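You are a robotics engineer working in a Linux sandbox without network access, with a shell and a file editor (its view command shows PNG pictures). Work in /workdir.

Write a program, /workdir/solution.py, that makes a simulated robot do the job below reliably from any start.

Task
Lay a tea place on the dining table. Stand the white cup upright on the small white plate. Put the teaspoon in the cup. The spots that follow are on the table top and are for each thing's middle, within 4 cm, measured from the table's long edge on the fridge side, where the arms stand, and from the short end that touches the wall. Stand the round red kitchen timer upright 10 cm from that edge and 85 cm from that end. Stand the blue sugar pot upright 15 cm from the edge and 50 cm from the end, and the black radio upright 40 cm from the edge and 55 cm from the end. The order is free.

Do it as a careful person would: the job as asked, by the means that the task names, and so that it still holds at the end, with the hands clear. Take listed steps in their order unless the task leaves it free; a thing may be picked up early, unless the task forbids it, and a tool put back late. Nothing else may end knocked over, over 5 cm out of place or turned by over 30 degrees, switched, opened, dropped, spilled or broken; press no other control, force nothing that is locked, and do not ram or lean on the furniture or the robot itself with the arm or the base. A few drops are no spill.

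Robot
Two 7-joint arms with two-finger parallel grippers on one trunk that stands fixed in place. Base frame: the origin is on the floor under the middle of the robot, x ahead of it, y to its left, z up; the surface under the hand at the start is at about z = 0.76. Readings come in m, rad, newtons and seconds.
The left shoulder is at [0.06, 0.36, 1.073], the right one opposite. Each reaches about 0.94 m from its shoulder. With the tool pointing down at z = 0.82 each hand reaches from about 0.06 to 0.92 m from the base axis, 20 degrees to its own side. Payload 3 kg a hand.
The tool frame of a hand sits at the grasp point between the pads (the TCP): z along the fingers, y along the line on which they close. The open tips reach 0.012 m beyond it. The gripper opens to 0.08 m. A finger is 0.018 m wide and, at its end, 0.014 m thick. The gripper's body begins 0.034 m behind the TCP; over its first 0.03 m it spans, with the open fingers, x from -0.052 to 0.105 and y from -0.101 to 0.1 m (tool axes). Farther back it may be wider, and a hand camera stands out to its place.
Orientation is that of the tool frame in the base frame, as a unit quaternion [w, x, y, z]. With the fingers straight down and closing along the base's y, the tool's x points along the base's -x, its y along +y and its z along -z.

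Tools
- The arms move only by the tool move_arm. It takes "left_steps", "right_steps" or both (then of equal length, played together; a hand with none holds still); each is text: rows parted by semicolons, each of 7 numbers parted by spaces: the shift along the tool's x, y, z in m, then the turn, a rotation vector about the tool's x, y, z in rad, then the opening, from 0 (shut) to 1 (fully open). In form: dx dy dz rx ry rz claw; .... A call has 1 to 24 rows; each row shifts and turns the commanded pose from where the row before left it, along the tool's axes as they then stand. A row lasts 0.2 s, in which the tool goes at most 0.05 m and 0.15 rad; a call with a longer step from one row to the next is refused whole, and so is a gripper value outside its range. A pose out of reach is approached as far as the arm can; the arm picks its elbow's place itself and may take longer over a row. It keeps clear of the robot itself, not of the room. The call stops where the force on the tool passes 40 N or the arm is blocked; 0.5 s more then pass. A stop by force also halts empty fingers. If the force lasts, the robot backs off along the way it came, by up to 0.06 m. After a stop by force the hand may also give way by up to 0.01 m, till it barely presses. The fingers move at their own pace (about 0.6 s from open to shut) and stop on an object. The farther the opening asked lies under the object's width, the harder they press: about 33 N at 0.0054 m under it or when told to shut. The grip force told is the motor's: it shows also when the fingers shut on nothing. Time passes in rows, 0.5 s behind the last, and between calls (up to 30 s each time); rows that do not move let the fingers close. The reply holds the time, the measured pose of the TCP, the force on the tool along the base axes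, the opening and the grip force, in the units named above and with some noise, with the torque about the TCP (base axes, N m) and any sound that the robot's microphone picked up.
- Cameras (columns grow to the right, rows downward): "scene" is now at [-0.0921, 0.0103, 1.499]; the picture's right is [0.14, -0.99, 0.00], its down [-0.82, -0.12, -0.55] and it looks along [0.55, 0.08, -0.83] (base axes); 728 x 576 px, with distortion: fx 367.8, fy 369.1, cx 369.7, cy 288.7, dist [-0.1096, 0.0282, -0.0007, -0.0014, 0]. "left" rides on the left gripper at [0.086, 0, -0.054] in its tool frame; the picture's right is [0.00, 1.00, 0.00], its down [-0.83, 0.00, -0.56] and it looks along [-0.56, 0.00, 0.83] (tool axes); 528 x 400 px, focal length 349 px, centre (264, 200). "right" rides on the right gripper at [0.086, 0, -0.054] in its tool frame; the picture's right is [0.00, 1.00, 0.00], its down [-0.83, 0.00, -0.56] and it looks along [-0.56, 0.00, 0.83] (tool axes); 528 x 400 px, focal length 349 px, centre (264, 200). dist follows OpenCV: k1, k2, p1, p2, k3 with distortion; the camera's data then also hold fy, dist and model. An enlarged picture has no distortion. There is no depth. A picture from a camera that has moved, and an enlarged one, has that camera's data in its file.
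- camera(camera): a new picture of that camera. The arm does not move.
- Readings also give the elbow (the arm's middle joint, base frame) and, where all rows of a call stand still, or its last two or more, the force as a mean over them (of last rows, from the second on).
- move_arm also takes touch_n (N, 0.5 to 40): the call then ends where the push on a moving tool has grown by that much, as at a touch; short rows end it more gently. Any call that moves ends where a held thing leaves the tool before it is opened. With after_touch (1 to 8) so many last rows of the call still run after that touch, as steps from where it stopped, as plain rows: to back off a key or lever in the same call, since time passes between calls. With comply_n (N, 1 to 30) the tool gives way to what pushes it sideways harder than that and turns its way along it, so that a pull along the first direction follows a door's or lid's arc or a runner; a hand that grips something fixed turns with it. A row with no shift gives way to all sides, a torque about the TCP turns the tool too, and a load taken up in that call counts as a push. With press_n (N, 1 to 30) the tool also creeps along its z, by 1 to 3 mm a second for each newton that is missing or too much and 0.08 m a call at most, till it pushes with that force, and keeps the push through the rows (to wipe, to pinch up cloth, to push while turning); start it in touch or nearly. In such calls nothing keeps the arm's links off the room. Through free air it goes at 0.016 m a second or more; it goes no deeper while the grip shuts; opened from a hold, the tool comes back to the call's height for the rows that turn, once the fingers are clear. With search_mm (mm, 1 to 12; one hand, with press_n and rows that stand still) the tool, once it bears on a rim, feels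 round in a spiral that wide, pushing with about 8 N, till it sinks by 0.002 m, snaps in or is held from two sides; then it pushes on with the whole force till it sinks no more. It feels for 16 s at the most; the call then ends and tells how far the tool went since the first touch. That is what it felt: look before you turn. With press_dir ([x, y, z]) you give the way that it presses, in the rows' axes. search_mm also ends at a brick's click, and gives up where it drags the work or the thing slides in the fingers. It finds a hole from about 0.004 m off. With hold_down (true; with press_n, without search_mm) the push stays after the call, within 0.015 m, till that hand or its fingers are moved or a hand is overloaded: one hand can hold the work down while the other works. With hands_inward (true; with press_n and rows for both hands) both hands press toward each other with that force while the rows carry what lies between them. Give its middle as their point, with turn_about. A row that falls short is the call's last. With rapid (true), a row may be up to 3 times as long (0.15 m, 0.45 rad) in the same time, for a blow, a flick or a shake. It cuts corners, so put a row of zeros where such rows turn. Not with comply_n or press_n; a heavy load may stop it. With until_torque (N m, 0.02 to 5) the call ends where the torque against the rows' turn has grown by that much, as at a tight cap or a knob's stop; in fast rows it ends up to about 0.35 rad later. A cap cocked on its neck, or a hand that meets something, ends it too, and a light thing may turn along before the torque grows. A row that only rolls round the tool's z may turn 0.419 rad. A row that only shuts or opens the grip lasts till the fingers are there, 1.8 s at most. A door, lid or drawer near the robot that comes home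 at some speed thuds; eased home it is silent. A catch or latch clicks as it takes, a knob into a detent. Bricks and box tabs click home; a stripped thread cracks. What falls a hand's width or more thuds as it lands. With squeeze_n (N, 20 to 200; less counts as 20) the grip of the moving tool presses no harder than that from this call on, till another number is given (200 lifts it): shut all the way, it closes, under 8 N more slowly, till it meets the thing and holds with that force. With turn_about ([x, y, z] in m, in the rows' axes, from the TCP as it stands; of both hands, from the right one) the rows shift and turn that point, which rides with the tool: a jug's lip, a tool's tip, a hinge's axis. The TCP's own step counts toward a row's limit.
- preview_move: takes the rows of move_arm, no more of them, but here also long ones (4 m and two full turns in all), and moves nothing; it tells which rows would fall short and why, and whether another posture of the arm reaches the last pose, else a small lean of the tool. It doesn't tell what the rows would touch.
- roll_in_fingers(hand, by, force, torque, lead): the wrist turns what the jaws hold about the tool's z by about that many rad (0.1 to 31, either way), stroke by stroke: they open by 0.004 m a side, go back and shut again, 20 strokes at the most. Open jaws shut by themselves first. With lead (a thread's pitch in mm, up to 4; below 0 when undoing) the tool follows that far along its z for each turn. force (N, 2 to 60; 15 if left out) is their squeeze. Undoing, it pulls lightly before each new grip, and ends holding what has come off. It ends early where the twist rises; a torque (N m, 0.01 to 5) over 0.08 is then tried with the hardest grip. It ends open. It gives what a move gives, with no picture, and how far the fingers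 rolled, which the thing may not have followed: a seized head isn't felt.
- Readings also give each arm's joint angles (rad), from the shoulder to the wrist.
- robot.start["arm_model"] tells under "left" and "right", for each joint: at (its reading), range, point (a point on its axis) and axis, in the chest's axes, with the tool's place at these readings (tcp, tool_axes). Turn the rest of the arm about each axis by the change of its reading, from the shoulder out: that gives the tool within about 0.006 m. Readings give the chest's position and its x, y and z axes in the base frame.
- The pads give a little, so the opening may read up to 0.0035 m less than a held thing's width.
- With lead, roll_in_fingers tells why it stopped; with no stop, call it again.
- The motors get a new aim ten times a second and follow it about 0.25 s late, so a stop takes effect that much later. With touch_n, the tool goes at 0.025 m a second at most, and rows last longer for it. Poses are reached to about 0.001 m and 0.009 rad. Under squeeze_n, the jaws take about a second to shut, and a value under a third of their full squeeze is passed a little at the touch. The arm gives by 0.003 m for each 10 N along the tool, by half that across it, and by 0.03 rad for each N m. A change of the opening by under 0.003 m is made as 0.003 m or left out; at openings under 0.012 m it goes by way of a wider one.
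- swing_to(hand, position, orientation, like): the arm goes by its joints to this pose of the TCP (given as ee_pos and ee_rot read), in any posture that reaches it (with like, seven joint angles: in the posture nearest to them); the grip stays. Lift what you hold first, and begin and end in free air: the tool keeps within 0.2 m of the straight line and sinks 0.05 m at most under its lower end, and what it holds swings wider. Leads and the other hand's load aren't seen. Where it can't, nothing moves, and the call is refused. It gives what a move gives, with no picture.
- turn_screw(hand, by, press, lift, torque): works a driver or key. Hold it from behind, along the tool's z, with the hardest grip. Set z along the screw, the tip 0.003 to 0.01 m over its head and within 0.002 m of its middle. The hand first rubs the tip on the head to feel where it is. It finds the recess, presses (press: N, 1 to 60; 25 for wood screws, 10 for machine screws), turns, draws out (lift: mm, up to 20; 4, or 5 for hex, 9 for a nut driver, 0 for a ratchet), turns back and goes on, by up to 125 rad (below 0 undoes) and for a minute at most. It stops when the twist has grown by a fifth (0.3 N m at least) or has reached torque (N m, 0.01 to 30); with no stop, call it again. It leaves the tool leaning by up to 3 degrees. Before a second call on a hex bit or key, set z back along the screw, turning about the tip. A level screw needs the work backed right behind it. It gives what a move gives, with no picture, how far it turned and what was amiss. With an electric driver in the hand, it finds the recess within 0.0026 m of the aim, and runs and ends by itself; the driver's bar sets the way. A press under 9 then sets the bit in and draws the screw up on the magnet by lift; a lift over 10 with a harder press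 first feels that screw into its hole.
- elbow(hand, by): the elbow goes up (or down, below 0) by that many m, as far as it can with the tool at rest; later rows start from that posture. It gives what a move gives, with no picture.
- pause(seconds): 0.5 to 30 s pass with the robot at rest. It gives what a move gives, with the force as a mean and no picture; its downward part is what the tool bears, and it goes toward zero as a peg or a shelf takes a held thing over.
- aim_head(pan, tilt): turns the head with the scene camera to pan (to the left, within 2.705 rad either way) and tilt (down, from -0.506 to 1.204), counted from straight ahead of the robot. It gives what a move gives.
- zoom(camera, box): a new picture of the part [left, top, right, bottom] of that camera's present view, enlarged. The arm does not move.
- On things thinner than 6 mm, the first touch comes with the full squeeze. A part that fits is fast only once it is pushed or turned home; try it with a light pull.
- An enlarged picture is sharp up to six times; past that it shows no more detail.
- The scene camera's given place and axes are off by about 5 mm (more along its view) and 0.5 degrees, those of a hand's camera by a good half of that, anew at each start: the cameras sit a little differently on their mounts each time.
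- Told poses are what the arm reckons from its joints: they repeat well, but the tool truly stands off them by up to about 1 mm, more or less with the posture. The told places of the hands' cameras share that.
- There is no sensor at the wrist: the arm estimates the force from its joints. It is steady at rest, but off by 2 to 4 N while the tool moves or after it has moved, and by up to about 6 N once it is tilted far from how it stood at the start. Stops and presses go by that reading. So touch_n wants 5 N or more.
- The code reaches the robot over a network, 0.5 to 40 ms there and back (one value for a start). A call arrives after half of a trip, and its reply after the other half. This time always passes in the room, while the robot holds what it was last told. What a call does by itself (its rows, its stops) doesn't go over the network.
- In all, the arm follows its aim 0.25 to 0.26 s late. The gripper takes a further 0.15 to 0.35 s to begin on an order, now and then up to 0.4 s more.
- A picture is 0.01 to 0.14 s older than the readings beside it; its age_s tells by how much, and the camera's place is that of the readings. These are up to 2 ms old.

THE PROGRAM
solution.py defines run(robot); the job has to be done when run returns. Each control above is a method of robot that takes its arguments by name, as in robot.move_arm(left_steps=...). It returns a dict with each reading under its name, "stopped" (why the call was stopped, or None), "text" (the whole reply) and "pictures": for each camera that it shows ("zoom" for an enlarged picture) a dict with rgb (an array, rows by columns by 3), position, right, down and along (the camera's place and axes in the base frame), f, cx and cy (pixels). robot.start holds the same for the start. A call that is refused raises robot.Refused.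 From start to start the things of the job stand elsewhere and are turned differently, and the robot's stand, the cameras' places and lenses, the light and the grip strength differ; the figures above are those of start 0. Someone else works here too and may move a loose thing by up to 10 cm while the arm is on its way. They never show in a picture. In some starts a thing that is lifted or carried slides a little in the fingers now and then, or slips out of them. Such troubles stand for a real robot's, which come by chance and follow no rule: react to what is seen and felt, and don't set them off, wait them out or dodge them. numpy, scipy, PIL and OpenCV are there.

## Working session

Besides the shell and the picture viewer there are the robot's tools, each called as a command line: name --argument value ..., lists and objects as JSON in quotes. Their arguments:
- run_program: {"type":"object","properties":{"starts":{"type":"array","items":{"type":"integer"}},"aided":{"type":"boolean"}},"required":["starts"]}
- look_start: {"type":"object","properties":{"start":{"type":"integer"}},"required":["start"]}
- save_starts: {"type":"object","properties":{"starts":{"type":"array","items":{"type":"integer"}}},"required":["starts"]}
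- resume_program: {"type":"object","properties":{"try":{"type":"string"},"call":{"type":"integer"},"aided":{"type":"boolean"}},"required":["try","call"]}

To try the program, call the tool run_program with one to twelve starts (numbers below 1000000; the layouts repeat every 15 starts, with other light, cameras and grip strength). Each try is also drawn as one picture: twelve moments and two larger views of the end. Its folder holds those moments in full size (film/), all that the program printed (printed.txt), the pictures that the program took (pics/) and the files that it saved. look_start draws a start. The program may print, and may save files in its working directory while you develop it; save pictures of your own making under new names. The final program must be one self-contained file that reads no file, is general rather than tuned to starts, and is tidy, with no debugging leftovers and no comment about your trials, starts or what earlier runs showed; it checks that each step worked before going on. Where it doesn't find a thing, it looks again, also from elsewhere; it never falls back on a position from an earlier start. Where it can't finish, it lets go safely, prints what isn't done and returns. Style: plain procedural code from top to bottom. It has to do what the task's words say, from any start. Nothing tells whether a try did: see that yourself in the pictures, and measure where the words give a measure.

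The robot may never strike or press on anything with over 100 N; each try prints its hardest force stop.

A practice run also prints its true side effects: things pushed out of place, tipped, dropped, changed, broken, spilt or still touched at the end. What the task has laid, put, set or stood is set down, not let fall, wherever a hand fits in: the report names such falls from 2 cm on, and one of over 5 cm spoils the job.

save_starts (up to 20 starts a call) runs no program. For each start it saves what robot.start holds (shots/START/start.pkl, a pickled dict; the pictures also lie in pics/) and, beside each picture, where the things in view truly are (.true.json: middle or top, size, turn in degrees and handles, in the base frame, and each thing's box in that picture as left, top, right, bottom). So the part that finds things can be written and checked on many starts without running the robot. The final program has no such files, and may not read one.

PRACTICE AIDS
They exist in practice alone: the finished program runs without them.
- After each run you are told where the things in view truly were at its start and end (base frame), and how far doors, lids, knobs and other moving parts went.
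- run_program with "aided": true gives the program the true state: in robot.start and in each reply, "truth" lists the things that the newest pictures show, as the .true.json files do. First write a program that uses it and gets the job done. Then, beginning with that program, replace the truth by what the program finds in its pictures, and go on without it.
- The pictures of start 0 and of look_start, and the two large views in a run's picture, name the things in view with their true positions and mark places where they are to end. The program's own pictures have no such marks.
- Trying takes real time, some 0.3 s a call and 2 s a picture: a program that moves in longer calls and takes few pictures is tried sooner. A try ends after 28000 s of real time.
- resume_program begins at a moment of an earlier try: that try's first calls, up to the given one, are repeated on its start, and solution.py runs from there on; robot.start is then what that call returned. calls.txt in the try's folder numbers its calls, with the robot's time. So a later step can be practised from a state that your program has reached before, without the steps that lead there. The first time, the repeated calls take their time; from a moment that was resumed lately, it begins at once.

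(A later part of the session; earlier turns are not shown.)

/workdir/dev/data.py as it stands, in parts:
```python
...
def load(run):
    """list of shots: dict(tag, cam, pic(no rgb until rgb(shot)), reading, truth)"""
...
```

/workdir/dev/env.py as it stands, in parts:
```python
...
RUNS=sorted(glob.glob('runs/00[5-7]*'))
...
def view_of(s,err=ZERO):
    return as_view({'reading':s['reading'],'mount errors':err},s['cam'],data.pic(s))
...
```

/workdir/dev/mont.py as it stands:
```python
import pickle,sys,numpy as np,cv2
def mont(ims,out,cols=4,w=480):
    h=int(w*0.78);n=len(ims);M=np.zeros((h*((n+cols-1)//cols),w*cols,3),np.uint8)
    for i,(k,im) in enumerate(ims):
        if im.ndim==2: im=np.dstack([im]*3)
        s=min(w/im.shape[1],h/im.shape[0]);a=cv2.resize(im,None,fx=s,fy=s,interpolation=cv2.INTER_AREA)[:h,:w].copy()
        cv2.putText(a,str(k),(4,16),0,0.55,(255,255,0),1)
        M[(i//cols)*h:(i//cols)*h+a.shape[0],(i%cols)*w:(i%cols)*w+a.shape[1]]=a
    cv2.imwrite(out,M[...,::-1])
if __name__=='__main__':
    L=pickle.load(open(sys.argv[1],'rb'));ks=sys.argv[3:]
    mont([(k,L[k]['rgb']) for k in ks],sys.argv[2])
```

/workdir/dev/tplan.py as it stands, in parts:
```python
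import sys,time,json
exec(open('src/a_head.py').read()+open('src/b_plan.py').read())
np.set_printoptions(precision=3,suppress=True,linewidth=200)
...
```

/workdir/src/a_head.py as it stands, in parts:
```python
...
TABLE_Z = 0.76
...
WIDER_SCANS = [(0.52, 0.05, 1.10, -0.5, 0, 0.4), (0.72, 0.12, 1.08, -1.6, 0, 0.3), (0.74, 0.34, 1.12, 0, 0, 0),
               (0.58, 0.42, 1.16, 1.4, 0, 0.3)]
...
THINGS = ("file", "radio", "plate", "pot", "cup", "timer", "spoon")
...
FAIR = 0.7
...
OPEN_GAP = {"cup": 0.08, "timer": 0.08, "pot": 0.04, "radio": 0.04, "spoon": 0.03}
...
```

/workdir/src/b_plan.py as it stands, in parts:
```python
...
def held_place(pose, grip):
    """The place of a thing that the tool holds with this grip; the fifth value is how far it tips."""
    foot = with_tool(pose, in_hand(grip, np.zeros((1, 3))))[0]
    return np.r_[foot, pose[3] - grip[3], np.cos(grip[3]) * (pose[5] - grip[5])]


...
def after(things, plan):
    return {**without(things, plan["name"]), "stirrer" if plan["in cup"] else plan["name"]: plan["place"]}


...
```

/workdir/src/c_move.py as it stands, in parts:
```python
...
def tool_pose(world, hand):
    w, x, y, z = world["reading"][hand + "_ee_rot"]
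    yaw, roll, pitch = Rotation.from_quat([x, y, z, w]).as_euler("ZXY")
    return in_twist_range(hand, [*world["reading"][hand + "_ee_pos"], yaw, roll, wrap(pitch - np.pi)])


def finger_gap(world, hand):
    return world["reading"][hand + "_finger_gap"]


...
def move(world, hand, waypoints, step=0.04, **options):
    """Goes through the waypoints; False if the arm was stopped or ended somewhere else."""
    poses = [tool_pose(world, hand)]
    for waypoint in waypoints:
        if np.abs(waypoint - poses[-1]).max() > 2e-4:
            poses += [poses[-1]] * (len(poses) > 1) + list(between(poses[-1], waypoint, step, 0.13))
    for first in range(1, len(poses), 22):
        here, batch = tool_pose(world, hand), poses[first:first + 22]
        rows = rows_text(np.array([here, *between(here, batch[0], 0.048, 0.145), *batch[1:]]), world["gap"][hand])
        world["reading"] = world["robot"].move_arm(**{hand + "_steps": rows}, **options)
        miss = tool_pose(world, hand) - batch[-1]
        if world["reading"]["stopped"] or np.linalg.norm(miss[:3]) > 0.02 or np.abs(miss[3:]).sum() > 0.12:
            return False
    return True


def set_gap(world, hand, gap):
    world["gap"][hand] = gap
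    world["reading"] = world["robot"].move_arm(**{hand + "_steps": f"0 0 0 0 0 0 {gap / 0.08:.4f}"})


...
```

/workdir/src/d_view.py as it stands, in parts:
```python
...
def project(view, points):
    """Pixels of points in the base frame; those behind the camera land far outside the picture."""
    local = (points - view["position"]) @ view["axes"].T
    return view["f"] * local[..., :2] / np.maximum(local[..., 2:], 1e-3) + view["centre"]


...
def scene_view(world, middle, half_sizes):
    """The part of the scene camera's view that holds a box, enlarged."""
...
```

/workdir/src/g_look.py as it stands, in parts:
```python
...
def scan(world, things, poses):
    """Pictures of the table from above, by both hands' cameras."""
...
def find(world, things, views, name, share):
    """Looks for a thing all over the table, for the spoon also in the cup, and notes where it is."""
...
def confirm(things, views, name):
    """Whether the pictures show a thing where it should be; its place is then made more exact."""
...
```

```bash
cd /workdir; cat src/f_find.py src/g_look.py
```

```text
# ---------------------------------------------------------------- finding things

def ramp(values, low, high):
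    return np.clip((values - low) / (high - low), 0, 1)


def colour_map(rgb, cue):
    """How well each pixel fits a colour, from 0 to 1."""
    red, green, blue = np.moveaxis(rgb + 8, -1, 0)
    if cue == "red":
        return ramp(1 - green / red, 0.42, 0.56) * ramp(blue / green, 0.45, 0.62)
    if cue == "blue":
        return ramp(1 - red / blue, -0.12, 0.12) * ramp(blue, 50, 100)
    if cue == "green":
        return ramp(green ** 2 / (red * blue), 1.05, 1.3)
    if cue == "white":
        return ramp(green, 70, 140) * ramp(red / blue, 0.7, 0.85) * ramp(blue / red, 0.45, 0.6)
    if cue == "wood":
        return ramp(1 - blue / red, 0.25, 0.45)
    return ramp(red, 130, 80)


def edge_map(rgb):
    """The direction of edges, as (cos, sin) of twice the gradient's angle, large where they stand out."""
    smooth = cv2.GaussianBlur(np.log(rgb + 25), (0, 0), 0.6)
    dx, dy = (cv2.Sobel(smooth, cv2.CV_32F, *order) / 8 for order in ((1, 0), (0, 1)))
    xx, yy, xy = (cv2.GaussianBlur((a * b).mean(-1), (0, 0), 0.6) for a, b in ((dx, dx), (dy, dy), (dx, dy)))
    field = np.dstack([xx - yy, 2 * xy])
    around = cv2.GaussianBlur(xx + yy, (0, 0), 3) + 0.012 ** 2
    return field / (np.linalg.norm(field, axis=-1) + around)[..., None]


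def cue_map(view, cue, shrink):
    """A cue over the shrunken picture in two channels; the third is 1 where the robot is not in the way."""
    if (cue, shrink) not in view["cues"]:
        rgb = cv2.resize(view["rgb"].astype(np.float32), None, fx=1 / shrink, fy=1 / shrink, interpolation=cv2.INTER_AREA)
        free = np.ones(rgb.shape[:2], np.float32)
        for ball in view["robot"]:
            depth = (ball[:3] - view["position"]) @ view["axes"][2]
            if depth > 1.5 * ball[3]:
                middle = np.round(project(view, ball[:3]) / shrink).astype(int)
                cv2.circle(free, tuple(middle.tolist()), int(view["f"] * ball[3] / depth / shrink), 0, -1)
        values = edge_map(rgb) if cue == "edge" else np.dstack([colour_map(rgb, cue), 0 * free])
        view["cues"][cue, shrink] = np.dstack([values * free[..., None], free]).astype(np.float32)
    return view["cues"][cue, shrink]


def evidence(view, name, cue, place, shifts, step, things):
    """For each shift of a place: the sum of a cue over the thing's probes, and how many of them are in sight."""
    points, stretches = showing(view, name, place, cue, things)
    local = ((points - view["position"]) @ view["axes"].T).astype(np.float32)
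    ahead = local[:, 2] > 0.03
    if not ahead.any():
        return np.zeros((2, len(shifts)))
    local, points, stretches = local[ahead], points[ahead], stretches[ahead]
    shrink = 2 ** int(np.clip(np.round(np.log2(0.4 * step * view["f"] / np.median(local[:, 2]))), 0, 4))
    moved = local.T[:, None] + (view["axes"] @ shifts.T).astype(np.float32)[..., None]
    columns, rows = (moved[k] / np.maximum(moved[2], 0.01) * np.float32(view["f"] / shrink)
                     + np.float32((view["centre"][k] + 0.5) / shrink - 0.5) for k in (0, 1))
    samples = cv2.remap(cue_map(view, cue.split()[0], shrink), columns, rows, cv2.INTER_LINEAR)
    weights = np.zeros((len(points), 3, 2), np.float32)
    weights[:, 0, 0] = weights[:, 2, 1] = 1
    if "edge" in cue:
        du, dv = unit(project(view, points + 0.01 * stretches) - project(view, points)).T
        weights[:, :2, 0] = np.c_[dv * dv - du * du, -2 * du * dv]
    return (samples.reshape(len(shifts), -1) @ weights.reshape(-1, 2)).T


def fit_scores(views, name, place, shifts, step, things):
    """How well the views show a thing at each shift of a place: its edges, weighed by its colours."""
    edges, colours = [], []
    for cue in MODELS[name]:
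        total, count = sum(evidence(view, name, cue, place, shifts, step, things) for view in views)
        if "edge" in cue:
            edges.append(np.maximum(total + 1.5, 0.01) / (count + 15))
        else:
            colours.append(0.2 + 0.8 * (total + 0.7) / (count + 1))
    return np.prod(edges, axis=0) ** (1 / len(edges)) * np.prod(colours, axis=0)


def grid_of(step, *counts):
    """Points a step apart, so many to either side of zero along x, y and z."""
    return step * np.array(list(itertools.product(*(range(-count, count + 1) for count in counts))), float)


def beside(things, name):
    """The things that may hide a thing; the cup and the spoon in it count as one."""
    return without(things, name, *(("cup", "stirrer") if name in ("cup", "stirrer") else ()))


def all_turns(place, count):
    return [np.r_[place[:3], place[3] + turn] for turn in np.arange(count) * 2 * np.pi / count]


def score_of(fit):
    return fit[0]


def best_fit(views, name, places, shifts, step, things):
    """The best score among all shifts of these places, and the place that has it."""
    scores = np.array([fit_scores(views, name, place, shifts, step, things) for place in places])
    which, where = np.unravel_index(scores.argmax(), scores.shape)
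    return scores[which, where], shifted(places[which], shifts[where])


def refined(views, name, place, things, steps=(0.005, *FINE_STEPS), heights=0):
    """The best fit near a place, found in ever finer steps: its score and its place."""
    for step in steps:
        turns = np.arange(-2, 3) * step / TURN_ARM[name] if name in TURN_ARM else [0]
        places = [place + turn * (np.arange(len(place)) == 3) for turn in turns]
        score, place = best_fit(views, name, places, grid_of(step, 3, 3, heights), step, things)
    return score, place


def rough_fit(views, name, middle, reach, things):
    """The best fit, in any turn, on the free table round a place."""
    grid = grid_of(0.008, *[round(reach / 0.008)] * 2, 0)
    room = distance_to(without(things, "plate") if name == "cup" else things, middle[:3] + grid)
    shifts = grid[room >= min(BLOCKS[name][0][3] - 0.01, room.max())]
    return best_fit(views, name, all_turns(middle, 44 if name in TURN_ARM else 1), shifts, 0.008, {})


def turn_fit(views, name, cup, things):
    """The best fit of what stands out from a cup, at any turn about it."""
    return best_fit(views, name, all_turns(cup, 90), grid_of(0.0015, 1, 1, 1), 0.002, beside(things, "cup"))


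def best_of(views, name, fits, things):
    """The best of some fits; a radio is tried both ways round, a cup is set on the plate and turned by its handle."""
    score, place = max(fits, key=score_of)
    if name == "radio":
        flipped = refined(views, name, all_turns(place, 2)[1], beside(things, name), FINE_STEPS)
        score, place = max((score, place), flipped, key=score_of)
    if name == "cup":
        place[2] = TABLE_Z + PLATE_FLOOR * ("plate" in things and apart(place, things["plate"]) < 0.04)
        score, place = refined(views, name, place, beside(things, name), FINE_STEPS)
        handle_score, handle = turn_fit(views, "handle", place, things)
        if handle_score > GOOD_FIT["handle"] and "stirrer" not in things:
            place[3] = handle[3]
    return score, place


def fit_in_place(views, name, things):
    return refined(views, name, things[name], beside(things, name), FINE_STEPS[1:])


def fit_nearby(views, name, things):
    """The best fit of a thing at or near its known place."""
    known, others = things[name], beside(things, name)
    rough = rough_fit(views, name, known, 0.11, others)[1]
    fits = [refined(views, name, known, others, FINE_STEPS), refined(views, name, rough, others)]
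    score, place = best_of(views, name, fits, things)
    halves = 2 if name in ("radio", "file") else 1
    place[3] = known[3] + wrap(halves * (place[3] - known[3])) / halves
    return score, place


def fit_anywhere(views, name, table, things):
    """The best fit of a thing anywhere on the table."""
    tiles = itertools.product(np.linspace(0.12, 0.61, 4), np.linspace(0.12, 1.42, 9))
    rough = sorted((rough_fit(views, name, np.r_[on_table(table, *tile), 0], 0.08, things) for tile in tiles), key=score_of)
    return best_of(views, name, [refined(views, name, place, things) for _, place in rough[-6:]], things)


def find_table(views, things):
    """The table's near corner at the wall and its turn, from its long edge and its end; None if either doesn't show."""
    guesses = [np.array([0.35, 0.7, TABLE_Z, turn]) for turn in np.arange(-15, 16) * 0.015]
    _, corner = best_fit(views, "long edge", guesses, grid_of(0.006, 40, 0, 0), 0.006, things)
    edge_score, corner = refined(views, "long edge", corner, things)
    for step, count in ((0.005, 60), (0.001, 8)):
        end_score, corner = best_fit(views, "wall end", [corner], turned(grid_of(step, 0, count, 0), corner[3]), step, things)
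    return corner if min(edge_score, end_score) > 0.15 else None


# ---------------------------------------------------------------- keeping track of the table

def scan(world, things, poses):
    """Pictures of the table from above, by both hands' cameras."""
    views = []
    for hand, side in SIDE.items():
        world["gap"][hand] = 0.08
        for pose in poses:
            if travel(world, things, hand, np.multiply(pose, (1, side, 1, side, side, 1))):
                views.append(hand_view(world, hand))
        if not park(world, things, hand):
            break
    return views


def find(world, things, views, name, share):
    """Looks for a thing all over the table, for the spoon also in the cup, and notes where it is."""
    score, place = fit_anywhere(views, name, world["table"], things)
    if name == "spoon" and score < GOOD_FIT[name] and "cup" in things:
        upright = turn_fit(views, "stirrer", things["cup"], things)
        if upright[0] > share * GOOD_FIT["stirrer"]:
            name, (score, place) = "stirrer", upright
    if score > share * GOOD_FIT[name]:
        things[name] = place
    return name in things


def search(world, things, views, names):
    """Finds the named things afresh, from more places if need be. What stays unseen keeps its last place."""
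    last = {name: things.pop(name) for name in names + ["stirrer"] * ("spoon" in names) if name in things}
    names = [name for name in names if not find(world, things, views, name, 1)]
    if names:
        views = views + scan(world, {**last, **things}, WIDER_SCANS)
        names = [name for name in names if not find(world, things, views, name, FAIR)]
    things.update({name: last[name] for name in names if name in last})
    world["unseen"] = names


def differs(first, second):
    return apart(first, second) > 0.012 or abs(wrap(first[3] - second[3])) > 0.3


def confirm(things, views, name):
    """Whether the pictures show a thing where it should be; its place is then made more exact."""
    if name == "spoon" and "stirrer" in things:
        return fit_in_place(views, "stirrer", things)[0] > GOOD_FIT["stirrer"]
    if name not in things:
        return False
    score, place = fit_nearby(views, name, things)
    if score < GOOD_FIT[name] or differs(place, things[name]):
        return False
    things[name] = place
    return True


def has_moved(things, views, name):
    """Whether a thing shows clearly better somewhere else than at its known place."""
    score, place = fit_nearby(views, name, things)
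    best_here = fit_in_place(views, name, things)[0]
    return score > max(GOOD_FIT[name], 1.3 * best_here) and apart(place, things[name]) > 0.015


def survey(world, things):
    """Checks all things with the scene camera; the hands look for those that it doesn't confirm."""
    views = overview(world)
    unsure = [name for name in THINGS if not confirm(things, views, name)]
    world["unseen"] = []
    if unsure:
        search(world, things, views + scan(world, things, SCANS), unsure)


def take_bearings(world, things):
    """Corrects the cameras, then finds the table and what is on it; False if the table doesn't show."""
    world["reading"] = world["robot"].aim_head(pan=0.08, tilt=0.8)
    world["scene"] = as_view(world, "scene", world["robot"].camera(camera="scene")["pictures"]["scene"])
    views = overview(world) + scan(world, things, SCANS)
    world["mount errors"] = mount_errors(views)
    views = [corrected(view, world["mount errors"][view["camera"]]) for view in views]
    for poses in ([], WIDER_SCANS):
        views += scan(world, things, poses)
        find(world, things, views, "file", FAIR)
        table = find_table(views, things)
        if table is not None:
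            world["table"] = table
            things["wall"] = np.r_[on_table(table, 0.4, -0.05), table[3]]
            search(world, things, views, [name for name in THINGS if name not in things])
            return True
    return False
```

```bash
cd /workdir; cat src/h_job.py src/dev_log.py; cat dev/env.py dev/data.py
```

```text
# ---------------------------------------------------------------- handling things

def shows_in_place(things, views, name):
    return fit_in_place(views, name, things)[0] > min(FAIR * GOOD_FIT[name], 0.15)


def reach_for(world, things, plan):
    """Brings the open fingers round a thing, looking on the way; False if the table is no longer as planned."""
    name, hand = plan["name"], plan["hand"]
    world["gap"][hand] = OPEN_GAP[name]
    if not travel(world, things, hand, backed_off(plan["pick"], HOVER)):
        return False
    raise_elbow(world, hand)
    score, place = fit_nearby(close_views(world, hand, things[name]), name, things)
    if score < FAIR * GOOD_FIT[name] or differs(place, things[name]):
        return False
    things[name] = place
    pick = plan["pick"] = in_twist_range(hand, holding(place, plan["grip"]))
    if not move(world, hand, [backed_off(pick, HOVER), backed_off(pick, NEAR[name])], step=0.02):
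        return False
    views = [hand_view(world, hand)]
    if not shows_in_place(things, views, name) or has_moved(things, views, name):
        return False
    move(world, hand, [pick], step=0.02, touch_n=7)
    if np.linalg.norm(tool_pose(world, hand)[:3] - pick[:3]) > 0.004:
        return False
    views = [hand_view(world, hand)] + overview(world)
    return shows_in_place(things, views[:1], name) and not any(
        has_moved(things, views, other) for other in THINGS[1:] if other in things)


def holds(world, plan):
    least, most = HELD_GAP[plan["name"]]
    return least < finger_gap(world, plan["hand"]) < most and world["reading"][plan["hand"] + "_grasp_force"] > 10


def sits_well(world, things, plan, views):
    """Whether the held thing has neither slid down nor drooped; a small shift in the fingers goes into the plan."""
    name, grip, pose = plan["name"], plan["grip"], tool_pose(world, plan["hand"])
    if name == "spoon":
        changes = [(0, 0, 0, 0, 0, -np.cos(grip[3]) * droop) for droop in np.arange(0.12, 0.7, 0.06)]
    else:
        changes = [(0, 0, slide, 0, 0, 0) for slide in np.arange(0.012, 0.04, 0.006)]
    (score, place), *slid = (refined(views, name, held_place(pose, grip + change), without(things, name),
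                                     FINE_STEPS[name == "spoon":], 1) for change in [0] + changes)
    if name == "pot" and score > FAIR * GOOD_FIT[name]:
        plan["put"] = shifted(plan["put"], turned((held_place(pose, grip) - place)[:3] * (1, 1, 0), plan["put"][3] - pose[3]))
    return max(slid, key=score_of)[0] < max(1.4 * score, FAIR * GOOD_FIT[name])


def carry(world, things, plan):
    """Lifts the gripped thing and takes it above its place; False if anything is amiss on the way or there."""
    name, hand = plan["name"], plan["hand"]
    way = carry_way(world, things, plan, plan["pick"])
    if not way or not move(world, hand, way[:1], step=0.015) or not holds(world, plan):
        return False
    if name in ("cup", "timer", "pot") and not sits_well(world, things, plan, [hand_view(world, hand)]):
        return False
    if not move(world, hand, way[1:], step=0.025) or not holds(world, plan):
        return False
    raise_elbow(world, hand)
    views = close_views(world, hand, plan["place"])
    now = {**things, name: held_place(tool_pose(world, hand), plan["grip"])}
    neighbours = [other for other in THINGS[1:] if other in without(things, name) and apart(now[other], plan["place"]) < 0.3]
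    if any(has_moved(without(now, "spoon") if name == "spoon" else now, views, other) for other in neighbours):
        return False
    return holds(world, plan) and (name != "spoon" or sits_well(world, things, plan, views))


def lower(world, plan):
    """Lowers the held thing till it stands, the spoon till it is at the cup's floor; False if it doesn't get there."""
    hand, put = plan["hand"], plan["put"]
    if not move(world, hand, [shifted(put, (0.075 if plan["in cup"] else LIFT) * UP)], step=0.015):
        return False
    for _ in range(4):
        before = tool_pose(world, hand)[2]
        move(world, hand, [shifted(put, (0 if plan["in cup"] else -0.008) * UP)], step=0.005, touch_n=6)
        height = tool_pose(world, hand)[2]
        if not holds(world, plan) or height < put[2] + 0.004 or height > before - 0.003:
            break
    return holds(world, plan) and height < put[2] + 0.035


def put_back(world, things, plan):
    """Sets what the fingers still hold down where it came from, or else right below."""
    hand, back = plan["hand"], {**plan, "in cup": False, "put": plan["pick"]}
    way = carry_way(world, things, back, shifted(tool_pose(world, hand), -LIFT * UP))
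    if not way or not move(world, hand, way, step=0.02):
        here = tool_pose(world, hand)
        back["put"] = np.r_[here[:2], plan["pick"][2], here[3:]]
    if finger_gap(world, hand) > EMPTY_GAP:
        lower(world, back)


def let_go(world, plan):
    """Opens fingers that are round something and draws the hand back."""
    hand = plan["hand"]
    if finger_gap(world, hand) > EMPTY_GAP:
        set_gap(world, hand, min(max(OPEN_GAP[plan["name"]], finger_gap(world, hand) + 0.01 * (not world["gap"][hand])), 0.08))
    move(world, hand, [backed_off(tool_pose(world, hand), 0.08)], step=0.02)


def carry_out(world, things, plan):
    """Tries one planned move and notes where the thing should now be; the hand ends empty."""
    name, hand, pick = plan["name"], plan["hand"], plan["pick"]
    if not reach_for(world, things, plan):
        world["failed"].append((hand, pick))
        if np.linalg.norm(tool_pose(world, hand)[:3] - pick[:3]) < HOVER - 0.02:
            move(world, hand, [backed_off(plan["pick"], HOVER)], step=0.02)
        return
    set_gap(world, hand, 0)
    if not holds(world, plan):
        world["failed"].append((hand, pick))
    elif carry(world, things, plan) and lower(world, plan):
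        things[name] = plan["place"]
        world["dropped"].discard(name)
    else:
        set_gap(world, hand, 0)
        if finger_gap(world, hand) > EMPTY_GAP:
            put_back(world, things, plan)
        if finger_gap(world, hand) < EMPTY_GAP:
            world["dropped"].add(name)
        things[name] = np.r_[held_place(tool_pose(world, hand), plan["grip"])[:4]]
        things[name][2] = TABLE_Z
    let_go(world, plan)


# ---------------------------------------------------------------- the job

def choose(world, things):
    """The next move; a thing that fell onto its own spot is set down there anew."""
    again = [job_plan(world, things, name) for name in world["dropped"] if is_done(world, things, name)]
    plan = min(again + [NO_PLAN], key=cost_of)
    return next_plan(world, things) if plan is NO_PLAN else plan


def lay_place(world, things):
    """Plans, moves and looks in turn till nothing is left to do."""
    for _ in range(MOST_MOVES):
        plan = choose(world, things)
        if plan is NO_PLAN:
            return
        if arm_can_follow(world, plan["hand"], plan["approach"] + [plan["pick"]] + plan["carry"] + [plan["put"]]):
            carry_out(world, things, plan)
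            if not park(world, things, plan["hand"]):
                return
            survey(world, things)
        else:
            world["failed"].append((plan["hand"], plan["pick"]))


def run(robot):
    world = {"robot": robot, "reading": robot.start, "gap": dict.fromkeys(SIDE, 0.08),
             "mount errors": dict.fromkeys(CAMERAS, np.zeros(6)), "table": np.array([0.3, 0.8, TABLE_Z, 0]),
             "failed": [], "unseen": [], "dropped": set()}
    things = {}
    if all(park(world, things, hand) for hand in SIDE) and take_bearings(world, things):
        lay_place(world, things)
    left = open_jobs(world, things)
    print("Not done: " + ", ".join(left) if left else "The tea place is laid.")

class Logger:
    def __init__(s,r): s.r=r;s.start=r.start;s.Refused=r.Refused;s.log=[];s.tag='';s.rec('start',{},r.start)
    def rec(s,n,kw,r):
        s.last=r;d={k:v for k,v in r.items() if k!='pictures'}
        d['pictures']={c:{k:v for k,v in p.items() if k!='rgb'} for c,p in (r.get('pictures') or {}).items()}
        s.log.append((n,kw,s.tag,d))
    def __getattr__(s,n):
        def f(**kw):
            r=getattr(s.r,n)(**kw);s.rec(n,kw,r);return r
        return f
def run(robot):
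    import pickle
    L=Logger(robot)
    import io,contextlib
    buf=io.StringIO()
    try:
        with contextlib.redirect_stdout(buf): main(L)
    finally:
        pickle.dump(L.log,open('log.pkl','wb'));open('out.txt','w').write(buf.getvalue());print(buf.getvalue().splitlines()[-1][:200])
import sys,time,os;sys.path.insert(0,'/workdir/dev')
import data,pickle,glob
from mont import mont
for f in sorted(glob.glob('/workdir/src/[a-z]_*.py')): exec(compile(open(f).read(),f,'exec'))
np.set_printoptions(precision=3,suppress=True,linewidth=200)
RUNS=sorted(glob.glob('runs/00[5-7]*'))
ZERO={c:np.zeros(6) for c in CAMERAS}
def view_of(s,err=ZERO):
    return as_view({'reading':s['reading'],'mount errors':err},s['cam'],data.pic(s))
def first_views(S,err=ZERO):
    return [view_of(s,err) for s in [s for s in S if s['tag']=='survey'][:2]+[s for s in S if s['tag']=='scan']]
def calib(run): return pickle.load(open(run+'/calib.pkl','rb'))
def overlay(v,name,place,scale=1,things={},im=None):
    im=cv2.resize(v['rgb'],None,fx=scale,fy=scale,interpolation=cv2.INTER_CUBIC) if im is None else im
    for cue in MODELS[name]:
        P,_=showing(v,name,place,cue,things)
        for u in (project(v,P)+0.5)*scale-0.5:
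            if np.abs(u).max()<5000: cv2.circle(im,(int(u[0]*8),int(u[1]*8)),14,(0,255,0) if cue=='edge' else (255,0,255),-1,cv2.LINE_AA,3)
    return im
import pickle,glob,json,os,numpy as np,cv2
NM={'tea cup':'cup','dessert plate':'plate','teaspoon':'spoon','kitchen timer':'timer','sugar pot':'pot','radio':'radio','recipe file':'file'}
def place(t):
    n=NM[t['name']];y=np.radians(t['yaw']);p=np.array([*t['centre'][:2],t['foot_top_z'][0],y])
    if n=='cup': p[:2]-=0.0195*np.array([np.cos(y),np.sin(y)])
    if n=='file': p[3]-=np.pi/2
    return p
def load(run):
    """list of shots: dict(tag, cam, pic(no rgb until rgb(shot)), reading, truth)"""
    L=pickle.load(open(run+'/log.pkl','rb'))
    files=sorted(f for f in glob.glob(run+'/pics/*.png') if not os.path.basename(f).startswith('000'))
    out=[];T={};k=0;RD={}
    for i,(n,kw,tag,r) in enumerate(L):
        for t in r.get('truth') or []:
            if t['name'] in NM: T[NM[t['name']]]=(place(t),t)
            if t['name']=='dining table': T['table']=(np.array([t['top'][0]-0.385,t['top'][1]+0.915,0.76,0]),t)
        if 'file' in T and 'table' not in T: T['table']=(np.array([T['file'][0][0]-0.17,T['file'][0][1]+0.19,0.76,0]),None)
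        RD={**RD,**r}
        if n in('camera','zoom'):
            pic=dict(list(r['pictures'].values())[0]);f=files[k];k+=1
            assert f.endswith(list(r['pictures'])[0]+'.png'),(f,i)
            out.append(dict(tag=tag,cam=kw['camera'],pic=pic,reading=RD,truth=dict(T),file=f,run=run,call=i,fresh=[NM.get(t['name']) for t in r.get('truth') or []]))
    return out
def rgb(s):
    return cv2.imread(s['file'])[...,::-1].copy()
def pic(s): return {**s['pic'],'rgb':rgb(s)}
```

```bash
cd /workdir; cat src/dev_truth.py; ls runs; cat summ.py; ls runs/007*/ | head -50
```

```text
NM={'tea cup':'cup','dessert plate':'plate','teaspoon':'spoon','kitchen timer':'timer','sugar pot':'pot','radio':'radio','recipe file':'file'}
TRUTH={}
def take_truth(r):
    for t in r.get('truth') or []:
        if t['name'] in NM:
            n=NM[t['name']];y=np.radians(t['yaw']);p=np.array([*t['centre'][:2],t['foot_top_z'][0],y])
            if n=='cup': p[:3]-=0.0195*heading(y)
            if n=='file': p[3]-=np.pi/2
            TRUTH[n]=(p,t)
def project(pic,P):
    P=np.asarray(P,float)-pic['position']
    z=P@pic['along'];x=P@pic['right']/z;y=P@pic['down']/z
    if pic.get('dist') is not None:
        k1,k2,p1,p2,k3=pic['dist'];r=x*x+y*y;k=1+r*(k1+r*(k2+r*k3))
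        x,y=x*k+2*p1*x*y+p2*(r+2*x*x),y*k+p1*(r+2*y*y)+2*p2*x*y
    return np.stack([pic['f']*x+pic['cx'],pic.get('fy',pic['f'])*y+pic['cy']],-1)
def snap(world,cam,tag,P=None,box=None):
    world['robot'].tag=tag
    if P is not None:
        u,v=project(world['scene'],P);u=np.clip(u,70,658);v=np.clip(v,56,520);box=[int(u-70),int(v-56),int(u+70),int(v+56)]
    r=world['robot'].zoom(camera=cam,box=box) if box else world['robot'].camera(camera=cam)
    take_truth(r)
    return list(r['pictures'].values())[0]
def survey(world,things):
    snap(world,'scene','survey',box=[120,160,440,410]);snap(world,'scene','survey',box=[340,160,660,410])
    for n,(p,t) in TRUTH.items():
        if n=='spoon' and t['foot_top_z'][1]>0.85: pass
        elif t['tilt']>8 and n!='spoon': print('TILTED',t)
        things[n]=p.copy()
        if n in('timer','pot','plate'): things[n][3]=0
    t=TRUTH['spoon'][1]
    if t['foot_top_z'][1]>0.85:
        d=np.array(t['centre'][:2])-things['cup'][:2];things.pop('spoon');things['stirrer']=np.array([*things['cup'][:3],np.arctan2(d[1],d[0])])
def seen(world,hand,name,tag,scene=False):
    snap(world,hand,tag+' '+name)
    if scene: snap(world,'scene',tag+' '+name,P=TRUTH[name][0][:3]+0.04*UP)
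    p=TRUTH[name][0].copy()
    if name in('timer','pot','plate'): p[3]=0
    return p
def holds(world,hand,name):
    return HELD_GAP[name][0]<finger_gap(world,hand)<HELD_GAP[name][1] and world['reading'][hand+'_grasp_force']>10
def say(world,hand,*a):
    r=world['reading'];print('  ',r['clock'],*a,r[hand+'_ee_pos'],r[hand+'_force'],r[hand+'_finger_gap'],r[hand+'_grasp_force'],r[hand+'_joint angles'],(r['stopped'] or '')[:90])
def tr(n): t=TRUTH[n][1];return (t['centre'],t['yaw'],t['tilt'],t['foot_top_z'])
NEAR={'cup':0.045,'timer':0.05,'pot':0.042,'radio':0.035,'spoon':0.025}
def do(world,things,plan):
    n,h=plan['name'],plan['hand']
    world['gap'][h]=OPEN_GAP[n]
    if not travel(world,things,h,backed_off(plan['pick'],HOVER)): say(world,h,'TRAVEL FAILED');world['failed'].append((h,plan['pick']));return
    pick=plan['pick'];raise_elbow(world,h)
    for tag,back in (('hover',NEAR[n]),('near',0),('at',None)):
        p=seen(world,h,n,tag)
        if np.linalg.norm(p[:2]-things[n][:2])>0.012:
            say(world,h,'MOVED',n,tag,things[n],p);things[n]=p;move(world,h,[backed_off(pick,HOVER)]);return
        if back is not None and not move(world,h,[backed_off(pick,back)],step=0.02,**({} if back else {'touch_n':7})):
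            say(world,h,'TOUCHED',tag)
            if np.linalg.norm(tool_pose(world,h)[:3]-pick[:3])>0.004: world['failed'].append((h,pick));seen(world,h,n,'touched');print(tr(n));move(world,h,[backed_off(pick,HOVER)]);return
    set_gap(world,h,0);say(world,h,'gripped')
    def drop(why):
        say(world,h,why);seen(world,h,n,'lost',True);print(tr(n));set_gap(world,h,OPEN_GAP[n]);move(world,h,[backed_off(tool_pose(world,h),0.06)])
    if not holds(world,h,n): return drop('EMPTY')
    way=carry_way(world,things,plan,pick)
    if not move(world,h,way[:1],step=0.015) or not holds(world,h,n): return drop('LOST lift')
    seen(world,h,n,'lifted',n=='spoon');say(world,h,'lifted',tr(n))
    if not move(world,h,way[1:],step=0.025) or not holds(world,h,n): return drop('LOST carry')
    raise_elbow(world,h);seen(world,h,n,'over',True);say(world,h,'over',tr(n),tr('plate'),tr('cup'))
    if not move(world,h,[shifted(plan['put'],(0.07 if plan['in cup'] else 0.025)*UP)],step=0.015): return drop('LOST lower')
    move(world,h,[shifted(plan['put'],(0 if plan['in cup'] else -0.006)*UP)],step=0.005,touch_n=6)
    seen(world,h,n,'down');say(world,h,'down',tr(n))
    set_gap(world,h,OPEN_GAP[n]);move(world,h,[backed_off(tool_pose(world,h),0.08)],step=0.02)
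    seen(world,h,n,'left');say(world,h,'left',tr(n))
    things.update(after(things,plan))
    if plan['in cup']: things.pop('spoon')
def main(robot):
    np.set_printoptions(precision=3,suppress=True,linewidth=200)
    world={'failed':[],'robot':robot,'reading':robot.start,'gap':{'left':0.08,'right':0.08}}
    take_truth(robot.start)
    for h in SIDE:
        park(world,{},h)
    robot.aim_head(pan=0.08,tilt=0.8)
    world['scene']=snap(world,'scene','whole')
    things={};survey(world,things)
    for h,s in SIDE.items():
        for p in [(0.50,0.28*s,1.16,0,0,0.5),(0.62,0.20*s,1.13,-1.4*s,0,0.15),(0.64,0.22*s,1.13,1.2*s,0,0.25)]:
            move(world,h,[np.array(p,float)]);snap(world,h,'scan')
        park(world,{},h)
    world['table']=table=np.array([things['file'][0]-0.17,things['file'][1]+0.19,0.76,0])
    things['wall']=np.array([*on_table(table,0.4,-0.05),0])
    for n in NM.values(): snap(world,'scene','close '+n,P=things[n][:3]+0.04*UP)
    for k in range(10):
        plan=next_plan(world,things)
        if plan is NO_PLAN: break
        h=plan['hand'];w0,w1=plan['approach'],plan['carry']
        if not arm_can_follow(world,h,w0+[plan['pick']]+w1+[plan['put']]):
            print('preview says no',plan['name'],h,plan['pick'],plan['put'],robot.last['text'][:300]);world['failed'].append((h,plan['pick']));continue
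        print(plan['name'],h,'cost %.2f'%plan['cost'],plan['pick'],plan['put'],'rise %.3f'%(w1[0][2]-plan['pick'][2]))
        do(world,things,plan)
        park(world,things,h);survey(world,things)
    print('left:',[n for n in JOBS if not is_done(world,things,n)])
    snap(world,'scene','final',P=things['cup'][:3]+0.05*UP)
002_start3
003_start1
004_start1
005_start1
005_start15
005_start17
006_start3
006_start4
006_start5
006_start6
006_start7
006_start8
007_start18
007_start21
007_start23
007_start24
007_start25
007_start26
007_start27
007_start28
007_start29
import json,sys,pickle
for s in sys.argv[1:]:
    th={}
    for c in ['scene','left','right']:
        for t in json.load(open(f'shots/{s}/pics/000_{c}.true.json'))['things']:
            th.setdefault(t['name'],t)
    d=pickle.load(open(f'shots/{s}/start.pkl','rb'))
    print('==',s,d['left_ee_pos'],d['right_ee_pos'],d['head pan, tilt'],d['chest position'])
    for n in sorted(th):
        t=th[n]
        if 'moves' in t: continue
        print('  ',n,t.get('centre',t.get('top')),t.get('size'),t.get('yaw'),t.get('tilt'),t.get('handles',''))
runs/007_start18/:
calib.pkl
calls.txt
film
film.png
log.pkl
out.txt
pics
printed.txt
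solution.py

runs/007_start21/:
calib.pkl
calls.txt
film
film.png
log.pkl
out.txt
pics
printed.txt
solution.py

runs/007_start23/:
calib.pkl
calls.txt
film
film.png
log.pkl
out.txt
pics
printed.txt
solution.py

runs/007_start24/:
calib.pkl
calls.txt
film
film.png
log.pkl
out.txt
pics
printed.txt
solution.py

runs/007_start25/:
calib.pkl
calls.txt
film
film.png
log.pkl
```

```bash
cd /workdir; python - <<'EOF'
import re
def sub(f,a,b):
    s=open(f).read(); assert s.count(a)==1,(f,a,s.count(a)); open(f,'w').write(s.replace(a,b))
sub('src/b_plan.py','''    if name == "spoon":
        return "stirrer" in things
    if name not in things or name in world["unseen"] or name == "cup" and "plate" not in things:
        return False
''','''    if name in world["unseen"]:
        return False
    if name == "spoon":
        return "stirrer" in things
    if name not in things or name == "cup" and "plate" not in things:
        return False
''')
sub('src/g_look.py','''    last = {name: things.pop(name) for name in names + ["stirrer"] * ("spoon" in names) if name in things}
    names = [name for name in names if not find(world, things, views, name, 1)]
    if names:
        views = views + scan(world, {**last, **things}, WIDER_SCANS)
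        names = [name for name in names if not find(world, things, views, name, FAIR)]
    things.update({name: last[name] for name in names if name in last})
    world["unseen"] = names
''','''    last = {name: things.pop(name) for name in forms_of(names) if name in things}
    names = [name for name in names if not find(world, things, views, name, 1)]
    if names:
        views = views + scan(world, {**last, **things}, WIDER_SCANS)
        names = [name for name in names if not find(world, things, views, name, FAIR)]
    things.update({name: last[name] for name in forms_of(names) if name in last})
    world["unseen"] = names
''')
sub('src/g_look.py','''def search(world''','''def forms_of(names):
    return names + ["stirrer"] * ("spoon" in names)


def search(world''')
sub('src/g_look.py','''    unsure = [name for name in THINGS if not confirm(things, views, name)]
    world["unseen"] = []
''','''    unsure = [name for name in THINGS if name in world["unseen"] or not confirm(things, views, name)]
''')
sub('src/h_job.py','''        set_gap(world, hand, min(max(OPEN_GAP[plan["name"]], finger_gap(world, hand) + 0.01 * (not world["gap"][hand])), 0.08))
''','''        set_gap(world, hand, np.clip(finger_gap(world, hand) + 0.01, OPEN_GAP[plan["name"]], 0.08))
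''')
sub('src/h_job.py','''        things[name] = plan["place"]
        world["dropped"].discard(name)
''','''        del things[name]
        things.update(after(things, plan))
        world["dropped"].discard(name)
        world["unseen"] += [name] * plan["in cup"]
''')
sub('src/h_job.py','''        things[name] = np.r_[held_place(tool_pose(world, hand), plan["grip"])[:4]]
        things[name][2] = TABLE_Z
''','''        x, y, _, yaw, _ = held_place(tool_pose(world, hand), plan["grip"])
        things[name] = np.array([x, y, TABLE_Z, yaw])
''')
sub('src/c_move.py','''        world["reading"] = world["robot"].move_arm(**{hand + "_steps": rows}, **options)
''','''        try:
            world["reading"] = world["robot"].move_arm(**{hand + "_steps": rows}, **options)
        except world["robot"].Refused:
            return False
''')
EOF
cat > /tmp/ov.py <<'EOF'
exec(open('/workdir/dev/env.py').read())
S=data.load(RUNS[3]); s=[s for s in S if s['tag']=='whole'][0]
class R:
    def zoom(self,camera,box): print(box); raise StopIteration
w={'scene':view_of(s),'robot':R()}
for mid,half in [((0.68,0.30,0.84),(0.38,0.33,0.08)),((0.68,-0.24,0.84),(0.38,0.33,0.08)),((0.68,0.32,0.82),(0.38,0.33,0.06)),((0.68,-0.24,0.82),(0.38,0.33,0.06))]:
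    try: scene_view(w,np.array(mid),half)
    except StopIteration: pass
print(project(w['scene'],np.array([[0.3,0.76,0.76],[1.1,0.76,0.76],[0.3,-0.6,0.76],[1.1,-0.6,0.76],[0.3,0,0.76],[1.1,0,0.76],[0.95,0,0.95]])))
EOF
python /tmp/ov.py; cat runs/007_start18/out.txt | head -40
```

```text
[107, 166, 403, 400]
[345, 168, 664, 421]
[109, 174, 397, 401]
[346, 178, 652, 420]
[[ 96.516 368.275]
 [219.365 205.918]
 [633.969 408.381]
 [538.669 219.991]
 [384.427 389.76 ]
 [393.433 213.59 ]
 [395.106 190.222]]
timer left cost 0.71 [ 0.528  0.283  0.792 -2.618  0.     0.   ] [ 0.38  -0.19   0.792 -1.571  0.     0.   ] rise 0.025
   54.1 gripped [0.5277, 0.2829, 0.7917] [-1.5, 0.1, 0.9] 0.0614 22.9 [0.318, 0.368, -0.129, 2.461, 0.14, 0.321, -2.553] 
   55.0 lifted ([0.528, 0.284, 0.802], -179.0, 0, [0.785, 0.82]) [0.5282, 0.2833, 0.8171] [-2.7, -1.2, -2.9] 0.0614 23.7 [0.318, 0.295, -0.138, 2.477, 0.122, 0.375, -2.546] 
   61.6 over ([0.38, -0.189, 0.803], -119.0, 0, [0.785, 0.82]) ([0.374, -0.05, 0.772], 162.0, 0, [0.76, 0.784]) ([0.467, -0.288, 0.795], -48.0, 0, [0.76, 0.83]) [0.3799, -0.19, 0.8171] [1.1, -0.7, -2.6] 0.0613 22.9 [1.258, 0.639, -0.223, 1.868, 0.216, 0.66, -0.665] 
   64.4 down ([0.38, -0.19, 0.778], -119.0, 0, [0.76, 0.795]) [0.3791, -0.191, 0.792] [-0.5, -0.9, -1.8] 0.0613 22.8 [1.267, 0.695, -0.227, 1.85, 0.251, 0.627, -0.686] stopped in row 7 (left hand): the force on the tool changed by as much as was asked; the c
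   66.9 left ([0.38, -0.19, 0.777], -119.0, 0, [0.76, 0.794]) [0.3795, -0.1905, 0.8722] [-0.7, -1.6, -1.8] 0.08 0.1 [1.281, 0.534, -0.253, 1.88, 0.188, 0.75, -0.648] 
cup right cost 0.59 [ 0.454 -0.274  0.808  2.304  0.     0.   ] [ 0.374 -0.05   0.813  2.304  0.     0.   ] rise 0.045
   83.7 gripped [0.4535, -0.2739, 0.8086] [-2.3, 0.0, 1.3] 0.0634 23.1 [0.307, 0.192, -0.079, 2.705, 0.059, 0.244, -2.133] 
   84.8 lifted ([0.467, -0.287, 0.839], -48.0, 0, [0.804, 0.874]) [0.4547, -0.2729, 0.8521] [-2.6, 0.0, -2.5] 0.0634 23.3 [0.314, 0.044, -0.094, 2.717, 0.009, 0.379, -2.094] 
   87.8 over ([0.387, -0.063, 0.842], -48.0, 1, [0.806, 0.877]) ([0.374, -0.05, 0.772], 162.0, 0, [0.76, 0.784]) ([0.387, -0.063, 0.842], -48.0, 1, [0.806, 0.877]) [0.3746, -0.0502, 0.8551] [-1.3, 0.3, -3.1] 0.0634 23.6 [0.621, 0.119, 0.15, 2.599, -0.031, 0.422, -1.504] 
   90.9 down ([0.387, -0.063, 0.8], -48.0, 1, [0.764, 0.836]) [0.3741, -0.049, 0.8127] [-3.3, -0.1, -1.7] 0.0634 23.4 [0.635, 0.248, 0.126, 2.58, -0.103, 0.319, -1.447] stopped in row 7 (right hand): the force on the tool changed by as much as was asked; the 
   93.5 left ([0.387, -0.064, 0.8], -48.0, 1, [0.764, 0.835]) [0.3734, -0.0502, 0.8928] [-3.6, 1.3, -0.5] 0.08 0.0 [0.604, 0.01, 0.176, 2.594, -0.009, 0.538, -1.517] 
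spoon left cost 1.50 [ 0.517  0.04   0.774 -1.134  0.    -0.2  ] [ 0.354 -0.026  0.89  -0.873  0.     0.971] rise 0.025
   106.2 TOUCHED near [0.5165, 0.0401, 0.7743] [-2.4, -1.8, 0.6] 0.03 0.0 [0.4, 0.555, 0.192, 2.271, 0.063, 0.155, -0.641] stopped in row 2 (left hand): the force on the tool changed by as much as was asked; the c
   107.4 gripped [0.5165, 0.0401, 0.7743] [-2.5, -1.8, 0.6] 0.011 22.9 [0.4, 0.555, 0.192, 2.271, 0.063, 0.155, -0.641] 
   108.3 lifted ([0.54, -0.01, 0.787], -65.0, 1, [0.783, 0.792]) [0.5167, 0.0395, 0.7981] [-0.4, -1.7, -2.0] 0.011 23.5 [0.405, 0.49, 0.19, 2.285, 0.059, 0.209, -0.627] 
   112.8 over ([0.361, -0.032, 0.927], -50.0, 69, [0.86, 0.994]) ([0.374, -0.05, 0.772], 162.0, 0, [0.76, 0.784]) ([0.387, -0.064, 0.8], -48.0, 1, [0.764, 0.835]) [0.3549, -0.0251, 0.9806] [0.9, 1.5, 0.0] 0.0109 23.5 [0.836, 0.543, 0.082, 1.578, 0.007, 1.983, 0.058] 
   117.2 down ([0.36, -0.031, 0.837], -49.0, 69, [0.77, 0.904]) [0.3537, -0.0252, 0.8906] [3.0, 0.5, 0.9] 0.0109 22.9 [0.866, 0.67, 0.049, 1.616, 0.009, 1.826, 0.049] 
   119.9 left ([0.363, -0.036, 0.826], -50.0, 54, [0.766, 0.885]) [0.3961, -0.0757, 0.9356] [2.1, 0.0, -0.1] 0.0299 0.1 [0.867, 0.84, 0.052, 1.194, 0.003, 2.075, 0.056] 
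pot right cost 0.02 [0.43  0.265 0.824 1.047 0.    0.   ] [0.486 0.127 0.824 1.047 0.    0.   ] rise 0.025
   ELBOW [ 0.197 -0.128  1.259] [0.269, -0.17, 1.2372] [0.2411, -0.154, 1.2509] 1.0999999999999943 [0.728, 0.757, 0.412, 1.417, -0.325, 1.035, 0.155]
   137.1 gripped [0.43, 0.266, 0.8236] [-0.2, 0.7, 1.6] 0.0048 22.4 [0.754, 0.904, 0.37, 1.403, -0.358, 0.904, 0.182] 
   138.0 lifted ([0.373, 0.289, 0.825], 24.0, 2, [0.779, 0.871]) [0.4293, 0.265, 0.8485] [-1.0, 2.6, -4.3] 0.0048 22.5 [0.756, 0.853, 0.372, 1.424, -0.365, 0.93, 0.175] 
   ELBOW [ 0.22  -0.177  1.291] [0.262, -0.2138, 1.2839] [0.2309, -0.186, 1.2898] 1.0999999999999943 [0.763, 0.59, 0.096, 1.833, -0.079, 0.721, -0.147]
   140.9 over ([0.43, 0.152, 0.827], 24.0, 1, [0.782, 0.872]) ([0.374, -0.05, 0.772], 162.0, 0, [0.76, 0.784]) ([0.387, -0.064, 0.8], -48.0, 1, [0.764, 0.835]) [0.4859, 0.1276, 0.8494] [-2.3, 1.1, -4.4] 0.0048 22.6 [0.763, 0.59, 0.096, 1.833, -0.079, 0.721, -0.147] 
   143.8 down ([0.43, 0.152, 0.804], 23.0, 1, [0.759, 0.848]) [0.4863, 0.1277, 0.8251] [-1.1, 0.9, -2.3] 0.0048 22.3 [0.763, 0.639, 0.096, 1.822, -0.082, 0.689, -0.138] stopped in row 7 (right hand): the force on the tool changed by as much as was asked; the 
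   146.3 left ([0.431, 0.152, 0.803], 24.0, 0, [0.76, 0.845]) [0.4856, 0.1277, 0.9054] [0.3, 0.9, 0.9] 0.0398 0.1 [0.752, 0.492, 0.112, 1.829, -0.073, 0.822, -0.14] 
radio right cost 0.83 [ 0.865 -0.209  0.946  0.052  0.    -0.3  ] [ 0.68   0.11   0.946  0.576  0.    -0.3  ] rise 0.025
   160.6 gripped [0.8648, -0.2089, 0.946] [-2.9, 1.5, 2.7] 0.0119 23.0 [0.054, 0.874, 0.211, 1.169, -0.269, 0.824, 0.265] 
   162.3 lifted ([0.866, -0.208, 0.882], 3.0, 0, [0.786, 0.978]) [0.8657, -0.2083, 0.9723] [-1.3, 0.5, -12.6] 0.0119 23.6 [0.058, 0.85, 0.215, 1.14, -0.258, 0.878, 0.26] 
   166.7 over ([0.679, 0.11, 0.874], 33.0, 1, [0.776, 0.972]) ([0.374, -0.05, 0.772], 162.0, 0, [0.76, 0.784]) ([0.387, -0.064, 0.8], -48.0, 1, [0.764, 0.835]) [0.6795, 0.1096, 0.9706] [-0.6, 0.9, -8.2] 0.0119 23.2 [0.349, 0.707, 0.393, 1.44, -0.387, 0.756, 0.283] 
   169.2 down ([0.679, 0.111, 0.858], 33.0, 1, [0.759, 0.957]) [0.6797, 0.1104, 0.9549] [-1.9, -0.2, -6.2] 0.0119 22.9 [0.358, 0.731, 0.382, 1.435, -0.391, 0.744, 0.291] stopped in row 6 (right hand): the force on the tool changed by as much as was asked; the 
   172.8 left ([0.677, 0.112, 0.856], 32.0, 0, [0.76, 0.952]) [0.6596, 0.0969, 1.0303] [-1.0, 0.2, 0.2] 0.0398 0.0 [0.316, 0.565, 0.422, 1.511, -0.332, 0.827, 0.265] 
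left: []
```

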